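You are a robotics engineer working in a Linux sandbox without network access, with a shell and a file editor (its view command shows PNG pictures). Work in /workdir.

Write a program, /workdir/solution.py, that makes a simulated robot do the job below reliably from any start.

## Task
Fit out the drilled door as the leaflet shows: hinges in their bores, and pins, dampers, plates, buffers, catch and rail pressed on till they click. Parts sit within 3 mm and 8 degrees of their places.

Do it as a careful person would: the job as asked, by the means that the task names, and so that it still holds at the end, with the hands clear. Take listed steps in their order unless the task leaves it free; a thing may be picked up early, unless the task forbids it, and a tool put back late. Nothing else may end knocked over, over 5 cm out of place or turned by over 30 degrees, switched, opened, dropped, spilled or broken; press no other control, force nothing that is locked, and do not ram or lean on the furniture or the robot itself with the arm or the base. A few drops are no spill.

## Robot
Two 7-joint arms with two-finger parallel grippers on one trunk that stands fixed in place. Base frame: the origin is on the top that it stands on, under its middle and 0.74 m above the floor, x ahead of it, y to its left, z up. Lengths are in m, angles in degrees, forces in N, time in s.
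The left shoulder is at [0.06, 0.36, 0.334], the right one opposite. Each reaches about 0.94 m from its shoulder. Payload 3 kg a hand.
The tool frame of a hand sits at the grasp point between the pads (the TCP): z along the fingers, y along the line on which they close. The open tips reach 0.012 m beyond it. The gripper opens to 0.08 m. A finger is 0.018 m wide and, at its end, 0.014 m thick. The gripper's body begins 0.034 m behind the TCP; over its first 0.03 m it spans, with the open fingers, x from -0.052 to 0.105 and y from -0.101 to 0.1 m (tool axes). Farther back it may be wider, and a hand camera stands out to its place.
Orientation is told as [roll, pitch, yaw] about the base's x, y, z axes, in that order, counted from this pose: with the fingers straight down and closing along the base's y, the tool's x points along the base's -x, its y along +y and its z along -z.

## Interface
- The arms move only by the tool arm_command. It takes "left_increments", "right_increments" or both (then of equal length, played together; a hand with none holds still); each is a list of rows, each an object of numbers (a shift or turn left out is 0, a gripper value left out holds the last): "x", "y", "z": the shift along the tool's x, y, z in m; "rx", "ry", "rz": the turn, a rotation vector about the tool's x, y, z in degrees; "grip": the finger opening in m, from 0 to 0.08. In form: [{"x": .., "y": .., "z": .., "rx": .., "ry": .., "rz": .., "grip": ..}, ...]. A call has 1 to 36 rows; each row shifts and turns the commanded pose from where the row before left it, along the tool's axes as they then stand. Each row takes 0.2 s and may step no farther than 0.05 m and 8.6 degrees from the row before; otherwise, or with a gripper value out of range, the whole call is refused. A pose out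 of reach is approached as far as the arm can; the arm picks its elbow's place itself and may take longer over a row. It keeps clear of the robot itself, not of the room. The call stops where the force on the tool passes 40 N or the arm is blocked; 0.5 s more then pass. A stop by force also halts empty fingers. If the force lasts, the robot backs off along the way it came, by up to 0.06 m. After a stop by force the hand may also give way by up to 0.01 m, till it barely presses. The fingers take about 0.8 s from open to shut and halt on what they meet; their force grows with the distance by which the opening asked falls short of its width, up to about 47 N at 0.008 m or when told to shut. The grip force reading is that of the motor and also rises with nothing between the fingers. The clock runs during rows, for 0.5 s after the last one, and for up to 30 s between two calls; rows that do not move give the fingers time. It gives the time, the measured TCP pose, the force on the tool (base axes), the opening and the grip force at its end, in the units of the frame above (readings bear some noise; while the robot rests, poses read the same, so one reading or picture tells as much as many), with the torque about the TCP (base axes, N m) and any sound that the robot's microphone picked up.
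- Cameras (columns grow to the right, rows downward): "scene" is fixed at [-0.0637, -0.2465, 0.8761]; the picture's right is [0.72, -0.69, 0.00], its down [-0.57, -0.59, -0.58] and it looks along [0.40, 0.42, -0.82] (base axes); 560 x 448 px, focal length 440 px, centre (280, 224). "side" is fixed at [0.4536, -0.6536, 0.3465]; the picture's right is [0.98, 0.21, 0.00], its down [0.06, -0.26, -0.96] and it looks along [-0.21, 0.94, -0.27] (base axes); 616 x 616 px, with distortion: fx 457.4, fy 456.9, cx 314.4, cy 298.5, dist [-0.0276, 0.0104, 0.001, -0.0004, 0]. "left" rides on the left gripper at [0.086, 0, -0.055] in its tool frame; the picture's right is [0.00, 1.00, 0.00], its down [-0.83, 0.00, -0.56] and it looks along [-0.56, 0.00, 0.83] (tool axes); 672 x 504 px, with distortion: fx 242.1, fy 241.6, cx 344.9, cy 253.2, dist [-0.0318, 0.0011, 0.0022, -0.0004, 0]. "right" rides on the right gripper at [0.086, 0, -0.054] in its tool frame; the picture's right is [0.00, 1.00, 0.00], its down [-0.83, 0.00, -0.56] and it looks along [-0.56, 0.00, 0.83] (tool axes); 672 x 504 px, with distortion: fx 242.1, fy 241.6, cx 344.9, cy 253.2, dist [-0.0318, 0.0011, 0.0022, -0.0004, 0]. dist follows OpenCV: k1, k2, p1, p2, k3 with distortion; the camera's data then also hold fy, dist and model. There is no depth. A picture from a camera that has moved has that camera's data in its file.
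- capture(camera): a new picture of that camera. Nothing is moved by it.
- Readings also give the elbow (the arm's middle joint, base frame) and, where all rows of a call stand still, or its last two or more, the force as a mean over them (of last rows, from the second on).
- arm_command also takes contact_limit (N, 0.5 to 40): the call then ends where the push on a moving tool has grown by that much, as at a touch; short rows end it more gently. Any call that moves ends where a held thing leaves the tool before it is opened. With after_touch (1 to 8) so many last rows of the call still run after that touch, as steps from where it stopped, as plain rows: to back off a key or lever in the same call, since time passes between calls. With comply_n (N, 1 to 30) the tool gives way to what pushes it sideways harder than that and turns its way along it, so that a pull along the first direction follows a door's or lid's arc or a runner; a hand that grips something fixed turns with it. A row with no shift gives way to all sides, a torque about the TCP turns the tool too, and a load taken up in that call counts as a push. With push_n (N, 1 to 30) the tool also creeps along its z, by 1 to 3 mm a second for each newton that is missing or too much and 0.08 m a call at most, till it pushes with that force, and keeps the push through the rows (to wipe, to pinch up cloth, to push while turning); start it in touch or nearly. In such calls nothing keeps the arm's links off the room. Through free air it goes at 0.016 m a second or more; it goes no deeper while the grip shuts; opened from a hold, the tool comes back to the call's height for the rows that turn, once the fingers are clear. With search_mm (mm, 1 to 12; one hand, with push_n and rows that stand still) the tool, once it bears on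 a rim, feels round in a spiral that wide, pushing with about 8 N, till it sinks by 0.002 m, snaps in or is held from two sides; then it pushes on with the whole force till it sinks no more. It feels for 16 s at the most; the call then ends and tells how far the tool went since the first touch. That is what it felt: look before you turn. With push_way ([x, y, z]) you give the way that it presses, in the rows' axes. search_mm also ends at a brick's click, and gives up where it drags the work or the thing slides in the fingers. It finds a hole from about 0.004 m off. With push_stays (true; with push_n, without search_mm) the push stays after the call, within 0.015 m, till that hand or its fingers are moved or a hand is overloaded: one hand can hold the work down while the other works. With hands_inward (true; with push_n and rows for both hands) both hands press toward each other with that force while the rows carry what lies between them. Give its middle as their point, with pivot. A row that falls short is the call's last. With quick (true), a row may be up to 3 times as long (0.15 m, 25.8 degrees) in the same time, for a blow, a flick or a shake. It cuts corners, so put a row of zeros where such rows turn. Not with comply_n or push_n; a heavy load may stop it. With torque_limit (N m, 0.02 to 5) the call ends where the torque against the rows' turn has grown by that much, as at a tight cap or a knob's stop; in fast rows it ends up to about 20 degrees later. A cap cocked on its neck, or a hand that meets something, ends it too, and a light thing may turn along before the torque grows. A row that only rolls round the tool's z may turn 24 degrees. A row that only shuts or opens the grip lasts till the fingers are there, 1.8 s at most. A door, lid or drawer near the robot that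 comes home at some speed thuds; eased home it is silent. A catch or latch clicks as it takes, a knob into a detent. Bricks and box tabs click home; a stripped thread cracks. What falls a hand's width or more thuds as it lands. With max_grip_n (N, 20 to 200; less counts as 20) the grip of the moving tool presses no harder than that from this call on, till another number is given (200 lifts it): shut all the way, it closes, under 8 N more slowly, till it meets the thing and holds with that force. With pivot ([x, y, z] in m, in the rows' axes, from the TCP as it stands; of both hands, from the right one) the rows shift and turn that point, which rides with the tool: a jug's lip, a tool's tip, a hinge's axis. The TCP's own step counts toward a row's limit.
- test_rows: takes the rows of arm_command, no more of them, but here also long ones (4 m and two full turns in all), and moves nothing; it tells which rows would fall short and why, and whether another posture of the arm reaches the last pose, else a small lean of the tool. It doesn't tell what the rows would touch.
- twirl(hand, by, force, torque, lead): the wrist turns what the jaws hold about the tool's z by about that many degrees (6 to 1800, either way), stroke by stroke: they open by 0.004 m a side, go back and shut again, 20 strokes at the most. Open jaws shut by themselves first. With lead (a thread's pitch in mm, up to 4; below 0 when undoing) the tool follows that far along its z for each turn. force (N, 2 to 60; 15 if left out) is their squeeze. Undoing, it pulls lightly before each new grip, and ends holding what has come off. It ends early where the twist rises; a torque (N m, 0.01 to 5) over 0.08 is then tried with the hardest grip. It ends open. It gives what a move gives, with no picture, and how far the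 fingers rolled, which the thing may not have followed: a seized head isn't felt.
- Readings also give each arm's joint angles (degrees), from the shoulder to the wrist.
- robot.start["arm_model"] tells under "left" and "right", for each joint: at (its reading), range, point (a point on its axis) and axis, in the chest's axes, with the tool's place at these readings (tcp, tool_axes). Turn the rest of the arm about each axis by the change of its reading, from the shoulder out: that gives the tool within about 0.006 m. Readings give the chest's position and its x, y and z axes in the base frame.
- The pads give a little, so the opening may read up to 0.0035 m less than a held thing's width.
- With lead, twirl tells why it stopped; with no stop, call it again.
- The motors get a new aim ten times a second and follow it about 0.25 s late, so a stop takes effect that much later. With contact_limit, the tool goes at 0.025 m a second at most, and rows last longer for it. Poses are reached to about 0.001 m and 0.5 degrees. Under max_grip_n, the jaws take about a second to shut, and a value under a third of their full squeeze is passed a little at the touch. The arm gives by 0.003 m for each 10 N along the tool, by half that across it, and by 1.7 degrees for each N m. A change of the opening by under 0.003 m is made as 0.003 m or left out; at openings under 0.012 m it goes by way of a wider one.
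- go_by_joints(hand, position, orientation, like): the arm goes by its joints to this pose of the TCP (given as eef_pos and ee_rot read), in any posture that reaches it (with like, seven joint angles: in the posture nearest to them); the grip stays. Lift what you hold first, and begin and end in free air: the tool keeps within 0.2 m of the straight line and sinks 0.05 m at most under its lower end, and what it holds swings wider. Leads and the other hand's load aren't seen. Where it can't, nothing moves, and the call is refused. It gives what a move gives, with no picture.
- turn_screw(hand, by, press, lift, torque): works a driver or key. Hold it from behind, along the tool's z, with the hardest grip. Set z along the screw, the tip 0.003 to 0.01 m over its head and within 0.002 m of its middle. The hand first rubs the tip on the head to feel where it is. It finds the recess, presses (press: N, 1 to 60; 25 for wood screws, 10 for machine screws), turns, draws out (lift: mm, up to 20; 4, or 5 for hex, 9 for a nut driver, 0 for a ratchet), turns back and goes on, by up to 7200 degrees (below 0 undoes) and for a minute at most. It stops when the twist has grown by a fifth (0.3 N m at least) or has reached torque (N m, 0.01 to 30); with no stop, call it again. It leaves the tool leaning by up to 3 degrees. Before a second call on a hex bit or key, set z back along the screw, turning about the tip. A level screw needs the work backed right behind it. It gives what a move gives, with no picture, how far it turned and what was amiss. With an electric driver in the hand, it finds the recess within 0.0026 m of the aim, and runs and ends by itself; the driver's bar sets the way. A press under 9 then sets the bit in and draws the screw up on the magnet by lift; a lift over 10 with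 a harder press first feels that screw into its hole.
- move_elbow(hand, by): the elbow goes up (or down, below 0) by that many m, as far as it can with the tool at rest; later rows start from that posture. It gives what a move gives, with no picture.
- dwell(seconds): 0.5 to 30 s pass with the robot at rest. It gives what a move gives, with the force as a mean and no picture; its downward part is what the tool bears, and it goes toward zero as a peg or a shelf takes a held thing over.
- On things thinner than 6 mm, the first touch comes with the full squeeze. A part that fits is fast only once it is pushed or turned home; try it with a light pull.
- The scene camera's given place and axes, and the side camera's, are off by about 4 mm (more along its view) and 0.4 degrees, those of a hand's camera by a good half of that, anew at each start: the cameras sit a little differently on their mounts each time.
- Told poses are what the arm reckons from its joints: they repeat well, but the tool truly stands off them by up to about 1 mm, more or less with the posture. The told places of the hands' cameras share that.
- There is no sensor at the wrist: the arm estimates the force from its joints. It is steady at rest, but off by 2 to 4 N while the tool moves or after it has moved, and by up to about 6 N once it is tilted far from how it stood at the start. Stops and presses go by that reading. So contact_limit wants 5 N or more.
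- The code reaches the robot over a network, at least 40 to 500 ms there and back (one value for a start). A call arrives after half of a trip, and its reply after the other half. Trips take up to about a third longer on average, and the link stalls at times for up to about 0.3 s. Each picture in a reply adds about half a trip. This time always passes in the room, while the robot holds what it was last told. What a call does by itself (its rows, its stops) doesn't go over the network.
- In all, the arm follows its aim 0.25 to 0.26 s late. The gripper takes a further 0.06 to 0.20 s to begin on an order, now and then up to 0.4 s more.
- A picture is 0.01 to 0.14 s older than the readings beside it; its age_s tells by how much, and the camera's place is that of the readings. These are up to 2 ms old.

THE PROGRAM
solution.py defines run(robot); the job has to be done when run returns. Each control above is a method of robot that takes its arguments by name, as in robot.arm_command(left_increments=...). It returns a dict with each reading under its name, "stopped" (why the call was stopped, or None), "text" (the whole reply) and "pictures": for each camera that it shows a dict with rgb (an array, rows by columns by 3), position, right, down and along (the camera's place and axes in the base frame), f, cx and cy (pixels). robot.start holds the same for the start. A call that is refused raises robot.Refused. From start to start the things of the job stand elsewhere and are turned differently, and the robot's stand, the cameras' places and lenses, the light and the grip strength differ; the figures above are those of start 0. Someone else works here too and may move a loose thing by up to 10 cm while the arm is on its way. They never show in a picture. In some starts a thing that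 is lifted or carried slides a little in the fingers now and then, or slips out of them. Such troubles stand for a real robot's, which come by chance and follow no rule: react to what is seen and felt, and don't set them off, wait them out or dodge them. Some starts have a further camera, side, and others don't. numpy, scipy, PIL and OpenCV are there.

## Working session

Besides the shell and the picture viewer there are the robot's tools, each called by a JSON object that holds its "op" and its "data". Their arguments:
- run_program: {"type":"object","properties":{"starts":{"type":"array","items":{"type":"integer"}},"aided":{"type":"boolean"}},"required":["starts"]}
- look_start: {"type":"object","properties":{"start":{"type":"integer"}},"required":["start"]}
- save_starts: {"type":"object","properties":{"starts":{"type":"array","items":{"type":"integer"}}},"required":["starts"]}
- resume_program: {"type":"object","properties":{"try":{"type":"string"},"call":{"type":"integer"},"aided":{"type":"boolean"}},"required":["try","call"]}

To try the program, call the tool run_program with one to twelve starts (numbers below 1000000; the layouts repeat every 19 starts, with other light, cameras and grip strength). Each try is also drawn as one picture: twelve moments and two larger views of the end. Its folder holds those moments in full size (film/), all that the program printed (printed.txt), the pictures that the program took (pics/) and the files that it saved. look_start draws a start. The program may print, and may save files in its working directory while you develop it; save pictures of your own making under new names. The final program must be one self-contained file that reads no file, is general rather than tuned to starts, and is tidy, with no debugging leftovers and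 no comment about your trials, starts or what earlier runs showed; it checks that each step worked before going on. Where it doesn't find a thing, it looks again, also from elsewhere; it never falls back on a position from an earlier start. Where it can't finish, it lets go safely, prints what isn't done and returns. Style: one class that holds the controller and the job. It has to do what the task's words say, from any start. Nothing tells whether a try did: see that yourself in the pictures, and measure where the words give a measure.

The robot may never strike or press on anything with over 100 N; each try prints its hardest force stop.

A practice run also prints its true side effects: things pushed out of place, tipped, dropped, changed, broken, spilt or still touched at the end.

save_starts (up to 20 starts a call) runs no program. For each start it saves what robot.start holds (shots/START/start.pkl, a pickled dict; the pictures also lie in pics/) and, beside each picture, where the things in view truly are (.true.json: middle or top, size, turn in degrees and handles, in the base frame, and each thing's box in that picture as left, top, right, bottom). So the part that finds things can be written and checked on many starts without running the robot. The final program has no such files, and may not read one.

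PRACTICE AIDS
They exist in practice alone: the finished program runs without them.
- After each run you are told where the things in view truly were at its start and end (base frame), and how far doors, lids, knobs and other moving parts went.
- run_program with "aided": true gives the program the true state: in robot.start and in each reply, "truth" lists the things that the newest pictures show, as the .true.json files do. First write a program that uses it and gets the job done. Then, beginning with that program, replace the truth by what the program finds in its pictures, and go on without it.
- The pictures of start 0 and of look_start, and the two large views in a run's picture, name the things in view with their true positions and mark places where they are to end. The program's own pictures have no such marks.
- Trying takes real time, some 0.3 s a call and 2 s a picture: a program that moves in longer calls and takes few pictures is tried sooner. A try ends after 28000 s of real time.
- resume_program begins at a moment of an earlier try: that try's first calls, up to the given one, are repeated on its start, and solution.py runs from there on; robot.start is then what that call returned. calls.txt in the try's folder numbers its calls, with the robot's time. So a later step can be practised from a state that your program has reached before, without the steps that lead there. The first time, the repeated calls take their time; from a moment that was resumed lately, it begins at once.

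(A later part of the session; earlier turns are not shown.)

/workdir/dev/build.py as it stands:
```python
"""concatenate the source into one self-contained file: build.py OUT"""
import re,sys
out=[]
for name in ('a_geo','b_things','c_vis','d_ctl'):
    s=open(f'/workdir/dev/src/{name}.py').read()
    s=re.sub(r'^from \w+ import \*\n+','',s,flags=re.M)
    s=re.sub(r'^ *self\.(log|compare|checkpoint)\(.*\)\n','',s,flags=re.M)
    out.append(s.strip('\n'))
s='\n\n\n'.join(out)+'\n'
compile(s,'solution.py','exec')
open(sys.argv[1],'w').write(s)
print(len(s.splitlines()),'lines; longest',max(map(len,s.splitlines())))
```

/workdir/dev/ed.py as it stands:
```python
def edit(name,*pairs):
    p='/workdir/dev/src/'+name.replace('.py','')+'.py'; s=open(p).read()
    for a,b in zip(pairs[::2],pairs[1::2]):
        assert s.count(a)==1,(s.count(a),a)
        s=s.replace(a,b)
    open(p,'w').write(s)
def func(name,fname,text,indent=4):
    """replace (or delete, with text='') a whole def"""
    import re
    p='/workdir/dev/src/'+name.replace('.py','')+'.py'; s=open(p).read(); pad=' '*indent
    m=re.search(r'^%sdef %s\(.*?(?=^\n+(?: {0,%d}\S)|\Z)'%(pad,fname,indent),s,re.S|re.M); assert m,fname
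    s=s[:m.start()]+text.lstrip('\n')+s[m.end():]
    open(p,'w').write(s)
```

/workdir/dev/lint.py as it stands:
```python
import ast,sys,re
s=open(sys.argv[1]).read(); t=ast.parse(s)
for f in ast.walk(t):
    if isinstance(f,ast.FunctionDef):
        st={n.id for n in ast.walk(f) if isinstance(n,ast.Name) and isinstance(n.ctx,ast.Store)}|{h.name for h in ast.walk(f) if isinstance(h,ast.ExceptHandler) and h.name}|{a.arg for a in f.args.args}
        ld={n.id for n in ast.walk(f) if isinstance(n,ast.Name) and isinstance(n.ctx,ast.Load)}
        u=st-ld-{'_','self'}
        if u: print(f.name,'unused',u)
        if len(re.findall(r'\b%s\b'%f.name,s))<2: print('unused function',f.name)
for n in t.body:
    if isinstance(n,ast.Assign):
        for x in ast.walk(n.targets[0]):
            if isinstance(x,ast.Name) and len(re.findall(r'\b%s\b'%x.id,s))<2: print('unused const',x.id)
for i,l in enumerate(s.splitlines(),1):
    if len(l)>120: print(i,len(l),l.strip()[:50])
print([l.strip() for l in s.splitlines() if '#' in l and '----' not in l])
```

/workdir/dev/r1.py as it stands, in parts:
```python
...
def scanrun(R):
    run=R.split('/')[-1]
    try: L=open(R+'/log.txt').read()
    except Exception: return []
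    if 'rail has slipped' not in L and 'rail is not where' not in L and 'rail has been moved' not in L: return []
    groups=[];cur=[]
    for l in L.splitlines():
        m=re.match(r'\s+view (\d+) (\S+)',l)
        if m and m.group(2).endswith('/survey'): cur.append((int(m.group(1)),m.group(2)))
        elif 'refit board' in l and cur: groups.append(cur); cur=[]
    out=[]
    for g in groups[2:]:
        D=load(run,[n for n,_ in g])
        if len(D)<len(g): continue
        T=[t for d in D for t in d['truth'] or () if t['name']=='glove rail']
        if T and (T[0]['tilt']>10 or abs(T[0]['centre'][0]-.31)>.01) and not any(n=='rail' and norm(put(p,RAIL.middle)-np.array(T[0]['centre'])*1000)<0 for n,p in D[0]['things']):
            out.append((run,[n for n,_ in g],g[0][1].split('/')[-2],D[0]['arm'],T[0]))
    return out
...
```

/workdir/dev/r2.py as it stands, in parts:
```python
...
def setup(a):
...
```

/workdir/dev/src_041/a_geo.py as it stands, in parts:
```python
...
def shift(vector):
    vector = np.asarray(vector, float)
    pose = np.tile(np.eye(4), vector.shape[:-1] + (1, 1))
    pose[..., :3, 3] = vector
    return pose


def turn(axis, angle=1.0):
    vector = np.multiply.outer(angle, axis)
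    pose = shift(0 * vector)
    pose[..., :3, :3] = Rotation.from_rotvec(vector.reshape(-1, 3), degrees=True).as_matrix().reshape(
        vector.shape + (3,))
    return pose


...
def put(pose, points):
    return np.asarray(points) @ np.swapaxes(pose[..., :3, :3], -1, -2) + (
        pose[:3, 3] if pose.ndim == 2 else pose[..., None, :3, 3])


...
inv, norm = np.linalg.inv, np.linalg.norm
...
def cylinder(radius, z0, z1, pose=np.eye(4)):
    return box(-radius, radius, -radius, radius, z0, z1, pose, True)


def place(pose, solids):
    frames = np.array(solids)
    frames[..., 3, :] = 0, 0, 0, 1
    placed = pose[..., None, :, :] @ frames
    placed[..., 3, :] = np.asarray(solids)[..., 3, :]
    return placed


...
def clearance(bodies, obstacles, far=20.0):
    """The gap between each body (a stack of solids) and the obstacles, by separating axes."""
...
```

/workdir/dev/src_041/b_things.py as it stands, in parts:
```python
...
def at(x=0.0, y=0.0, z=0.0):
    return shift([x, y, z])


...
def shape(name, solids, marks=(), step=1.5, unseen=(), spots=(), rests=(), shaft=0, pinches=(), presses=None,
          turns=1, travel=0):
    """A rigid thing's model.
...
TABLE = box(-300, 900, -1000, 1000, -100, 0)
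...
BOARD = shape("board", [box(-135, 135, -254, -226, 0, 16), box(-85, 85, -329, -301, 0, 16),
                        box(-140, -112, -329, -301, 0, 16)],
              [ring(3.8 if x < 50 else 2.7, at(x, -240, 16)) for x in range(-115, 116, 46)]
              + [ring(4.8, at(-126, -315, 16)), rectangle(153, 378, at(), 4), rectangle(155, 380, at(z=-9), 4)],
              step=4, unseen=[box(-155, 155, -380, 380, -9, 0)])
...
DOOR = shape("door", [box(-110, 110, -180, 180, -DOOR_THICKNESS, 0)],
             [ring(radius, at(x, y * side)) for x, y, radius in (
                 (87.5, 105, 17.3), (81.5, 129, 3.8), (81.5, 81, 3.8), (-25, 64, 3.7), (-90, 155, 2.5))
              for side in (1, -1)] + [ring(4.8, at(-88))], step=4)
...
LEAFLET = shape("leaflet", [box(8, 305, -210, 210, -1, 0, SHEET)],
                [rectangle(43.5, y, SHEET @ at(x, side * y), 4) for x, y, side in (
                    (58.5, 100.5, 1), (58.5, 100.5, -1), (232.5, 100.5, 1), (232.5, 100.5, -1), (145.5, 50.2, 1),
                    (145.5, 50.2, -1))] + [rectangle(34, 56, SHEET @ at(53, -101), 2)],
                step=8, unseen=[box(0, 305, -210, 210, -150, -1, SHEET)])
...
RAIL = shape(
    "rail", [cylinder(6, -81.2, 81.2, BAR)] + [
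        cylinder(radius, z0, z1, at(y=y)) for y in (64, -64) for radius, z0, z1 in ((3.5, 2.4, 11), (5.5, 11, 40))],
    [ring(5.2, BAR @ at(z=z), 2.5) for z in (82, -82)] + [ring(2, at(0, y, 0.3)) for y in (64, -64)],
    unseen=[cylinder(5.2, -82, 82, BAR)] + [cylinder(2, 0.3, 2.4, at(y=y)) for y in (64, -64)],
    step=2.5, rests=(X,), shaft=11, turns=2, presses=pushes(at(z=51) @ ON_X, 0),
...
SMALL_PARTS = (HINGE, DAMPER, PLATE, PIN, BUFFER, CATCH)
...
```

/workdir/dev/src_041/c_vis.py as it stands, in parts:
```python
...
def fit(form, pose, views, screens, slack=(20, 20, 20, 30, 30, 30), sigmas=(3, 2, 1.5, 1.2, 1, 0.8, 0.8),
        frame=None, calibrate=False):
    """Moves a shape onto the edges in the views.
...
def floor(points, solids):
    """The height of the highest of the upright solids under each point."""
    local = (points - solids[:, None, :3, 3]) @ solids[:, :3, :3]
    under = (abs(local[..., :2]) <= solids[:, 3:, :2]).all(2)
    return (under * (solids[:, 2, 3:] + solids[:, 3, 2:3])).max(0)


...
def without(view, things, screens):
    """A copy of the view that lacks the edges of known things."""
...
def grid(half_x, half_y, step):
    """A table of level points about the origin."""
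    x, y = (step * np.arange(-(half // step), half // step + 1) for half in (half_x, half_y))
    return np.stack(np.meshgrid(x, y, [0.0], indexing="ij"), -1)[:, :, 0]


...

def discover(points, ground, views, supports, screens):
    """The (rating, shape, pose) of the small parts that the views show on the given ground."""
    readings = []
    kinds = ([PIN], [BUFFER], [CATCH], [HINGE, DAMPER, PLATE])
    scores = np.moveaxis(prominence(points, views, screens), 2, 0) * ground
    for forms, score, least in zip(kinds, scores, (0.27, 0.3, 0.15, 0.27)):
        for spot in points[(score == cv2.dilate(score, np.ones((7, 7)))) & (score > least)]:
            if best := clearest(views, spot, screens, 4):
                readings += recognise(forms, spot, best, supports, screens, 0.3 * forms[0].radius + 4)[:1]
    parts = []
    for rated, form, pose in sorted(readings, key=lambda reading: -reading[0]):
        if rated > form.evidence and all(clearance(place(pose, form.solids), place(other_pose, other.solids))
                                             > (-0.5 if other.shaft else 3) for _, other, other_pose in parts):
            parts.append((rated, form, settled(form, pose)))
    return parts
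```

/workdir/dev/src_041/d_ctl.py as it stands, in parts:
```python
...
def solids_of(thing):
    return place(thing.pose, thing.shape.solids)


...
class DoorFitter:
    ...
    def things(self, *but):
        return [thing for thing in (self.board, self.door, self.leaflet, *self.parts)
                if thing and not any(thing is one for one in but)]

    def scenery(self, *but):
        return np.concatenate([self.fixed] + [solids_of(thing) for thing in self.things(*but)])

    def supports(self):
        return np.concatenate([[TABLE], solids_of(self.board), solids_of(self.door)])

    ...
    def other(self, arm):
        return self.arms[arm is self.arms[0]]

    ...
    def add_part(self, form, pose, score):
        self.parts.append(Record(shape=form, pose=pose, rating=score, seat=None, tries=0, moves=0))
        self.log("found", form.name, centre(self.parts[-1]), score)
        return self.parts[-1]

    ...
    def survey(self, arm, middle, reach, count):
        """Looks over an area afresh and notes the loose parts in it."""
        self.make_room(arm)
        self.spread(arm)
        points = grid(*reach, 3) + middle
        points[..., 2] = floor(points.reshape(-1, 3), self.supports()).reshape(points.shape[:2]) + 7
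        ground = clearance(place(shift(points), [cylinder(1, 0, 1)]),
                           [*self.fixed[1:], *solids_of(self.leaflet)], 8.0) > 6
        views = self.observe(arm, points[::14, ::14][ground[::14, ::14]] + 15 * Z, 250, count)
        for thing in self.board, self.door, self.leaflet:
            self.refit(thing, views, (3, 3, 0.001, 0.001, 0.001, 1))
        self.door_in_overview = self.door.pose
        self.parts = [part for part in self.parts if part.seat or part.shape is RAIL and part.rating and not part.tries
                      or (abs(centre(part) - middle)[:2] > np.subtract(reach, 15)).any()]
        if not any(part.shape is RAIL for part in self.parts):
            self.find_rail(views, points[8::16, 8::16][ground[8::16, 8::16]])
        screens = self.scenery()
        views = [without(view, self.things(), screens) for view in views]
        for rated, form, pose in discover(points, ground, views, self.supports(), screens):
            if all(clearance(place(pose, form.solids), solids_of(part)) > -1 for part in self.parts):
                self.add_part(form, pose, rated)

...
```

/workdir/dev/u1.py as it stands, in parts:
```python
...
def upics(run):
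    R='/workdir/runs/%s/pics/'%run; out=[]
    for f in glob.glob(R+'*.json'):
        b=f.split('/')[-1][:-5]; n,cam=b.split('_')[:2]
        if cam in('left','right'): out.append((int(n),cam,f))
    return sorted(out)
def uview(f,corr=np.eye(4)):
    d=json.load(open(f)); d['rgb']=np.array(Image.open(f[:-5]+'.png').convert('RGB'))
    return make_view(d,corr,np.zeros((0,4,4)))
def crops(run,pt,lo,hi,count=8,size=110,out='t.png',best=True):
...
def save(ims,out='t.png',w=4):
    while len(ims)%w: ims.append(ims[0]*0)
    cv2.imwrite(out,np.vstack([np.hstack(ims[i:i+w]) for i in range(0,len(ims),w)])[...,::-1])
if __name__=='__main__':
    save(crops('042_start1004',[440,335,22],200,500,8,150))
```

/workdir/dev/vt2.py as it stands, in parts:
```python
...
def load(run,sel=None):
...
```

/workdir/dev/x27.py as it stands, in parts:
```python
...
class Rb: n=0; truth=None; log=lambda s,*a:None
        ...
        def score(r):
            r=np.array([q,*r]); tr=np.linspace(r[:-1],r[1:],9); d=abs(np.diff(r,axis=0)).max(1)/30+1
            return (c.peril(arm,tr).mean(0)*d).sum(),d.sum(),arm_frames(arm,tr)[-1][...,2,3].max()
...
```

View /workdir/dev/t.png

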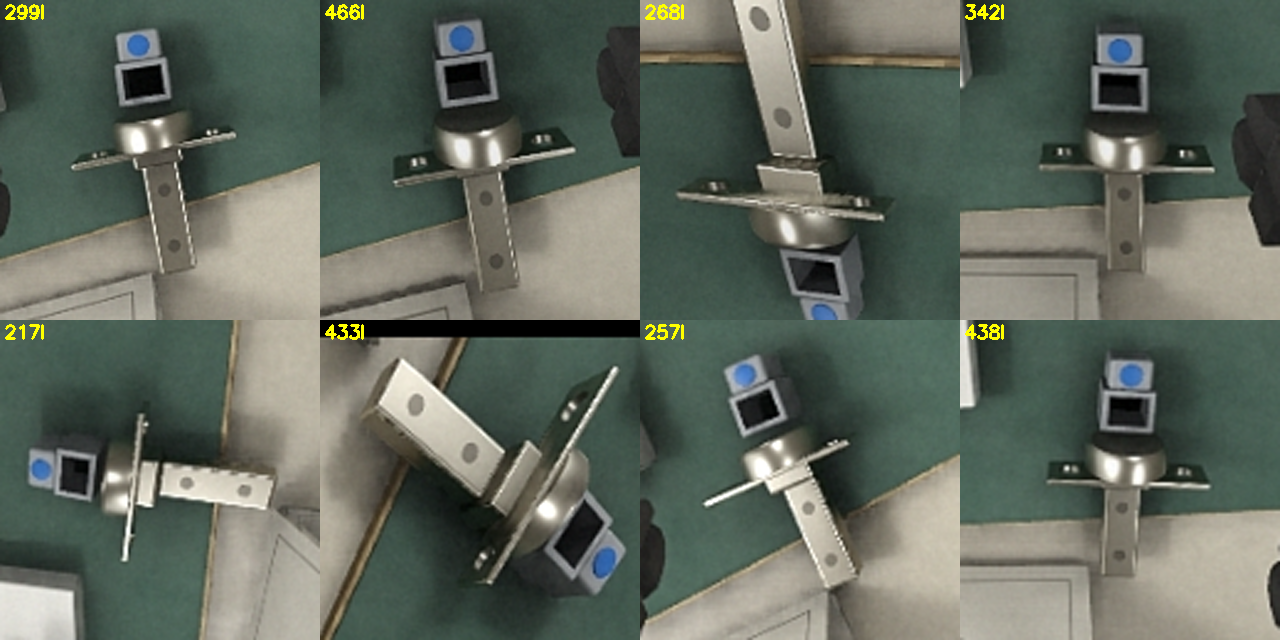

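```bash
cd /workdir/dev; cat > u2.py <<'EOF'
from u1 import *
import c_vis
def groups(run,cam,lo):
    G=[];cur=[]
    for n,c,f in upics(run):
        if n<lo: continue
        if c==cam: cur.append(f)
        elif cur: G.append(cur); cur=[]
    return G
def world(run,y0,cam,leaf):
    P=[f for n,c,f in upics(run) if c==cam and 10<n<45]
    board=Record(shape=BOARD,pose=at(310,y0,9)); door=Record(shape=DOOR,pose=at(290,y0,27))
    V=[uview(f) for f in P[-4:]]
    pose,m,v=fit(DOOR,door.pose,V,np.zeros((0,4,4)),(20,20,.001,.2,.2,5),(6,5,4,3,2,1.5,1,1,.8,.8),calibrate=True)
    door.pose=pose
    lf=Record(shape=LEAFLET,pose=at(*leaf[:2])@turn(Z,leaf[2]+90)@at(-100))
    return inv(V[0].told)@V[0].pose,[board,door,lf],m/v
if __name__=='__main__':
    run='042_start1004'
    print([(n,c[0]) for n,c,f in upics(run) if n<50])
    corr,T,q=world(run,95,'left',(577,106,-92)); print(q)
    for g in groups(run,'left',150)[:4]:
        views=[uview(f,corr) for f in g]
        scr=np.concatenate([[TABLE]]+[solids_of(t) for t in T])
        for t in T: t.pose=fit(t.shape,t.pose,views,np.concatenate([[TABLE]]+[solids_of(o) for o in T if o is not t]),(3,3,.001,.001,.001,1),(4,3,2,1.5,1,.8))[0]
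        sup=np.concatenate([[TABLE],solids_of(T[0]),solids_of(T[1])])
        points=grid(80,80,3)+[440,335,0]
        points[...,2]=floor(points.reshape(-1,3),sup).reshape(points.shape[:2])+7
        ground=clearance(place(shift(points),[cylinder(1,0,1)]),[*solids_of(T[2])],8.0)>6
        W=[without(v,T,scr) for v in views]
        old=c_vis.recognise
        def spy(forms,spot,*a,**k):
            r=old(forms,spot,*a,**k); print('   spot',spot.round(),[(x[1].name,round(x[0]),put(x[2],x[1].middle).round().astype(int).tolist()) for x in r[:2]]); return r
        c_vis.recognise=spy
        print(len(g),[(f.name,round(r),put(p,f.middle).round().tolist()) for r,f,p in c_vis.discover(points,ground,W,sup,scr)])
        c_vis.recognise=old
EOF
OMP_NUM_THREADS=1 timeout 500 python3 u2.py
```

```text
[(0, 'l'), (0, 'r'), (7, 'l'), (13, 'r'), (20, 'l'), (23, 'l'), (25, 'l'), (28, 'l'), (35, 'r'), (37, 'r'), (40, 'r'), (42, 'r'), (49, 'l')]
0.8387655648045914
   spot [404. 341.  16.] [('pin', 13, [403, 342, 21]), ('pin', 12, [401, 338, 15])]
   spot [425. 335.  16.] [('damper', 50, [409, 337, 21]), ('plate', 23, [408, 337, 20])]
   spot [476. 329.   7.] [('plate', 31, [460, 332, 11]), ('plate', 31, [460, 332, 11])]
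11 [('damper', 50, [409.0, 337.0, 21.0]), ('plate', 31, [460.0, 332.0, 11.0])]
   spot [392. 335.  16.] [('pin', 2, [390, 339, 16]), ('pin', 1, [394, 334, 14])]
   spot [407. 347.  16.] [('pin', 0, [401, 349, 16]), ('pin', -11, [409, 345, 20])]
   spot [464. 344.   7.] [('pin', 8, [462, 348, 12]), ('pin', 5, [463, 344, 12])]
   spot [416. 329.  16.] [('plate', 26, [403, 335, 20]), ('plate', 26, [406, 337, 22])]
7 [('plate', 26, [403.0, 335.0, 20.0])]
   spot [398. 347.  16.] [('pin', -4, [395, 346, 13]), ('pin', -5, [393, 349, 17])]
   spot [422. 335.  16.] [('damper', 52, [409, 337, 20]), ('plate', 33, [407, 338, 21])]
   spot [479. 338.   7.] [('plate', 21, [463, 333, 12]), ('plate', 21, [463, 333, 12])]
7 [('damper', 52, [409.0, 337.0, 20.0])]
   spot [404. 338.  16.] [('pin', 17, [409, 339, 15]), ('pin', 12, [404, 345, 20])]
   spot [434. 257.  16.] [('pin', -19, [429, 259, 16]), ('pin', -24, [430, 263, 17])]
   spot [425. 335.  16.] [('damper', 64, [409, 337, 21]), ('damper', 25, [421, 335, 24])]
7 [('damper', 64, [409.0, 337.0, 21.0])]
```

```bash
cd /workdir/dev; cat > e2.py <<'EOF'
from ed import edit
edit('c_vis', '''def discover(points, ground, views, supports, screens):
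    """The (rating, shape, pose) of the small parts that the views show on the given ground."""
''', '''def discover(points, ground, views, supports, screens, thorough):
    """The (rating, shape, pose) of the small parts that the views show on the given ground.

    Parts that touch stand out as one, so a thorough search also tries the spots round those that stand out most.
    """
''', '''        for spot in points[(score == cv2.dilate(score, np.ones((7, 7)))) & (score > least)]:
''', '''        likely = (score == cv2.dilate(score, np.ones((7, 7)))) & (score > least)
        likely[::6, ::6] |= thorough & (score[::6, ::6] > 0.7 * least)
        for spot in points[likely]:
''', '''        if rated > form.evidence and all(clearance(place(pose, form.solids), place(other_pose, other.solids))
                                             > (-0.5 if other.shaft else 3) for _, other, other_pose in parts):
''', '''        if rated > form.evidence and all(
                clearance(place(pose, form.solids), place(other_pose, other.solids))
                > (-2 if rated > 2 * form.evidence else -0.5 if other.shaft else 3) for _, other, other_pose in parts):
''')
edit('d_ctl', '''discover(points, ground, views, self.supports(), screens):
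            if all(clearance(place(pose, form.solids), solids_of(part)) > -1 for part in self.parts):''',
'''discover(points, ground, views, self.supports(), screens, self.snags > 1):
            if all(clearance(place(pose, form.solids), solids_of(part)) > -2 for part in self.parts):''')
EOF
PYTHONPATH=. python3 e2.py
sed -i 's/c_vis.discover(points,ground,W,sup,scr)/c_vis.discover(points,ground,W,sup,scr,True)/; s/        c_vis.recognise=spy/        pass/; s/\[:4\]:$/[:8]:/' u2.py; time OMP_NUM_THREADS=1 timeout 550 python3 u2.py
```

```text
[(0, 'l'), (0, 'r'), (7, 'l'), (13, 'r'), (20, 'l'), (23, 'l'), (25, 'l'), (28, 'l'), (35, 'r'), (37, 'r'), (40, 'r'), (42, 'r'), (49, 'l')]
0.8387655648045914
11 [('hinge', 149, [452.0, 334.0, 25.0]), ('damper', 129, [397.0, 339.0, 21.0])]
7 [('damper', 80, [396.0, 339.0, 22.0]), ('hinge', 74, [452.0, 335.0, 26.0])]
7 [('hinge', 121, [452.0, 334.0, 24.0]), ('damper', 111, [396.0, 339.0, 20.0])]
7 [('hinge', 122, [452.0, 334.0, 25.0]), ('damper', 120, [397.0, 339.0, 21.0])]
7 [('damper', 145, [397.0, 339.0, 20.0]), ('hinge', 119, [452.0, 334.0, 25.0])]
7 [('damper', 137, [396.0, 339.0, 21.0]), ('hinge', 95, [451.0, 334.0, 24.0])]
7 [('hinge', 127, [452.0, 334.0, 25.0]), ('damper', 124, [397.0, 339.0, 21.0])]
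7 [('damper', 152, [397.0, 339.0, 21.0]), ('hinge', 111, [451.0, 334.0, 25.0])]
real	6m22.250s
user	6m18.608s
sys	0m2.914s
```

```bash
cd /workdir/dev; sed -i 's/screens, self.snags > 1):/screens, self.snags % 3 == 2):/' src/d_ctl.py; grep -n "snags % 3" src/d_ctl.py; cat > u3.py <<'EOF'
from r2 import *
import re
from multiprocessing import Pool
def first(run):
    L=open('/workdir/runs/%s/log.txt'%run).read(); G=[];cur=[]
    for l in L.splitlines():
        m=re.match(r'\s+view (\d+) (\S+)',l)
        if m and m.group(2).endswith('/survey'): cur.append(int(m.group(1)))
        elif 'refit board' in l and cur: G.append(cur); cur=[]
    return G[:2]
def work(a):
    run,k,thorough=a
    ns=first(run)[k]; D=load(run,ns)
    c,views,points,ground,_,_=setup((run,ns,'survey',D[0]['arm'],dict(centre=[0,0,0])))
    c.parts=[]; c.add_part(RAIL,c.board.pose@at(0,-315,5)@turn(Z,90),0)
    scr=c.scenery(); W=[without(v,c.things(),scr) for v in views]
    T={}
    for d in D:
        for t in d['truth'] or ():
            if NAMES.get(t['name']) in SMALL_PARTS: T[tuple(np.round(np.array(t['centre'])*100))]=(NAMES[t['name']],np.array(t['centre'])*1000)
    t0=time.time(); F=discover(points,ground,W,c.supports(),scr,thorough)
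    bad=[(f.name,round(r)) for r,f,p in F if not any(g is f and norm(x-put(p,f.middle))<7 for g,x in T.values())]
    print(run,k,thorough,'found',len(F)-len(bad),'wrong',bad,'%.0fs'%(time.time()-t0),flush=True)
if __name__=='__main__':
    runs=[r.split('/')[-1] for r in sorted(glob.glob('/workdir/runs/037_*'))]
    jobs=[(r,k,False) for r in runs[:8] for k in (0,1)]+[(r,k,True) for r in runs[:4] for k in (0,1)]
    with Pool(2) as p: p.map(work,jobs,1)
EOF
OMP_NUM_THREADS=1 nohup python3 u3.py > u3.out 2>&1 &
cd /workdir/dev; cat > u4.py <<'EOF'
from u1 import *
ims=[]
for run,pts in (('042_start1000',([373,224,35],[200,250,35])),('042_start1009',([372,-86,35],))):
    last=upics(run)[-1][0]
    for pt in pts: ims+=crops(run,pt,last-110,last,4,70,best=True)
save(ims)
EOF
python3 u4.py
```

```text
454:        for rated, form, pose in discover(points, ground, views, self.supports(), screens, self.snags % 3 == 2):
```

View /workdir/dev/t.png

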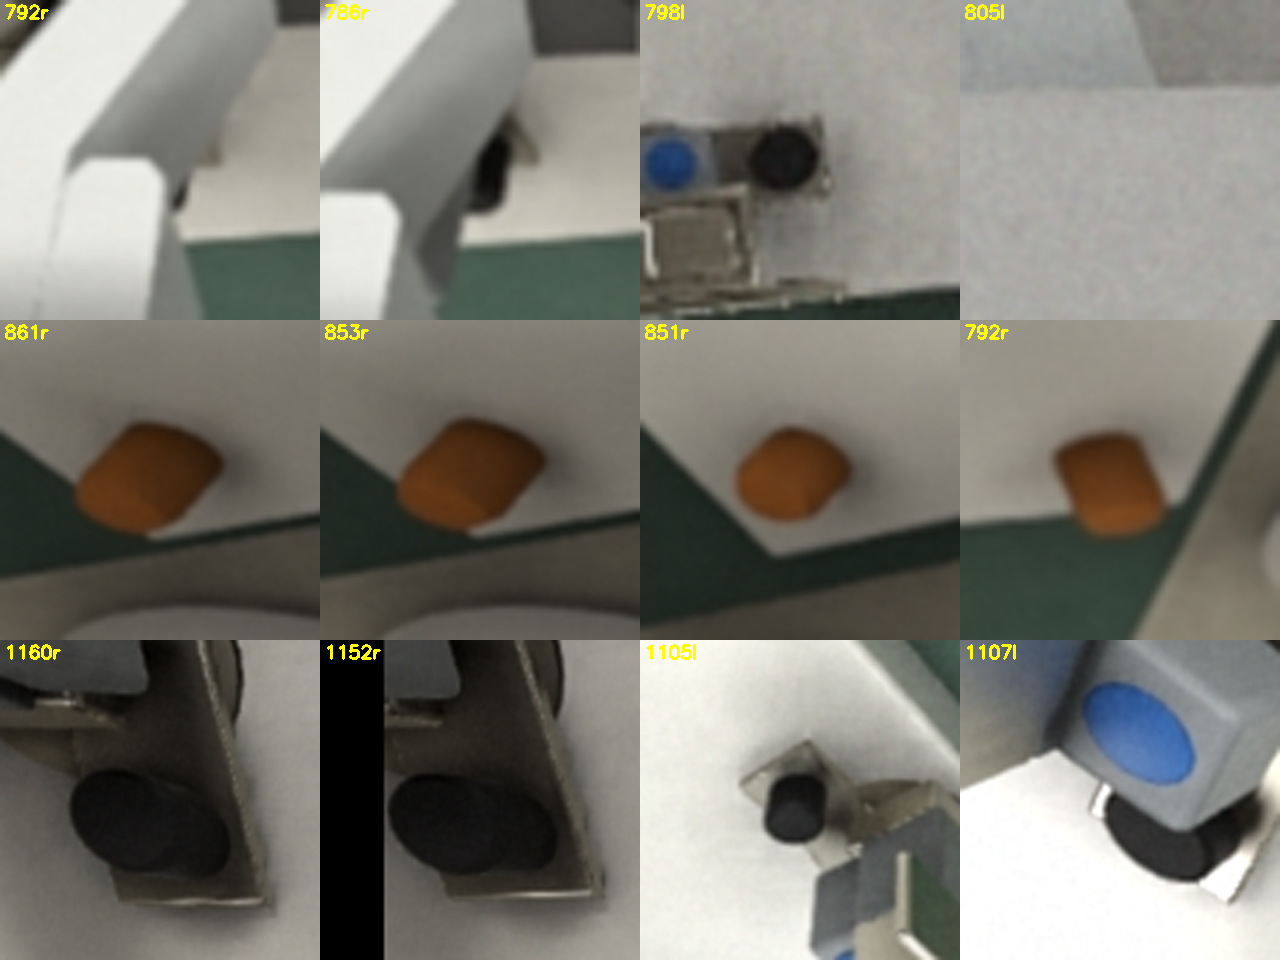

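```bash
sleep 560; cat /workdir/dev/u3.out
```

```text
037_start112 0 False found 6 wrong [] 13s
037_start112 1 False found 7 wrong [] 28s
037_start114 0 False found 6 wrong [] 14s
037_start117 0 False found 6 wrong [] 13s
037_start114 1 False found 7 wrong [] 19s
037_start121 0 False found 6 wrong [] 12s
037_start117 1 False found 7 wrong [] 23s
037_start125 0 False found 6 wrong [] 16s
037_start121 1 False found 7 wrong [] 26s
037_start128 0 False found 6 wrong [] 16s
037_start125 1 False found 7 wrong [] 33s
037_start128 1 False found 7 wrong [] 21s
037_start131 0 False found 6 wrong [] 14s
037_start132 0 False found 6 wrong [] 12s
037_start131 1 False found 6 wrong [('pin', 18)] 26s
037_start132 1 False found 6 wrong [('pin', 49)] 23s
037_start112 0 True found 6 wrong [] 139s
037_start112 1 True found 7 wrong [] 131s
037_start114 1 True found 7 wrong [] 97s
037_start114 0 True found 6 wrong [] 119s
037_start117 0 True found 6 wrong [('damper', 24), ('pin', 15)] 106s
037_start117 1 True found 7 wrong [] 99s
```

```bash
cd /workdir/dev; sleep 45; pkill -f u3.py; cp -r src src_043; python3 build.py /workdir/solution.py; python3 lint.py /workdir/solution.py; cp ../solution.py sol_043.py; diff sol_042.py sol_043.py; df -h /workdir | tail -1
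```

```text
1874 lines; longest 120
unused function __init__
['# The rail is fitted with the hand leaning aside and its camera above the bar, so that it sees a post.', '# Any long, straight edge looks like the bar, so the posts count most when the rail is sought.']
759,760c759,763
< def discover(points, ground, views, supports, screens):
<     """The (rating, shape, pose) of the small parts that the views show on the given ground."""
---
> def discover(points, ground, views, supports, screens, thorough):
>     """The (rating, shape, pose) of the small parts that the views show on the given ground.
> 
>     Parts that touch stand out as one, so a thorough search also tries the spots round those that stand out most.
>     """
765c768,770
<         for spot in points[(score == cv2.dilate(score, np.ones((7, 7)))) & (score > least)]:
---
>         likely = (score == cv2.dilate(score, np.ones((7, 7)))) & (score > least)
>         likely[::6, ::6] |= thorough & (score[::6, ::6] > 0.7 * least)
>         for spot in points[likely]:
770,771c775,777
<         if rated > form.evidence and all(clearance(place(pose, form.solids), place(other_pose, other.solids))
<                                              > (-0.5 if other.shaft else 3) for _, other, other_pose in parts):
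---
>         if rated > form.evidence and all(
>                 clearance(place(pose, form.solids), place(other_pose, other.solids))
>                 > (-2 if rated > 2 * form.evidence else -0.5 if other.shaft else 3) for _, other, other_pose in parts):
1223,1224c1229,1230
<         for rated, form, pose in discover(points, ground, views, self.supports(), screens):
<             if all(clearance(place(pose, form.solids), solids_of(part)) > -1 for part in self.parts):
---
>         for rated, form, pose in discover(points, ground, views, self.supports(), screens, self.snags % 3 == 2):
>             if all(clearance(place(pose, form.solids), solids_of(part)) > -2 for part in self.parts):
/dev/vda        252G   34G   48G  41% /
```

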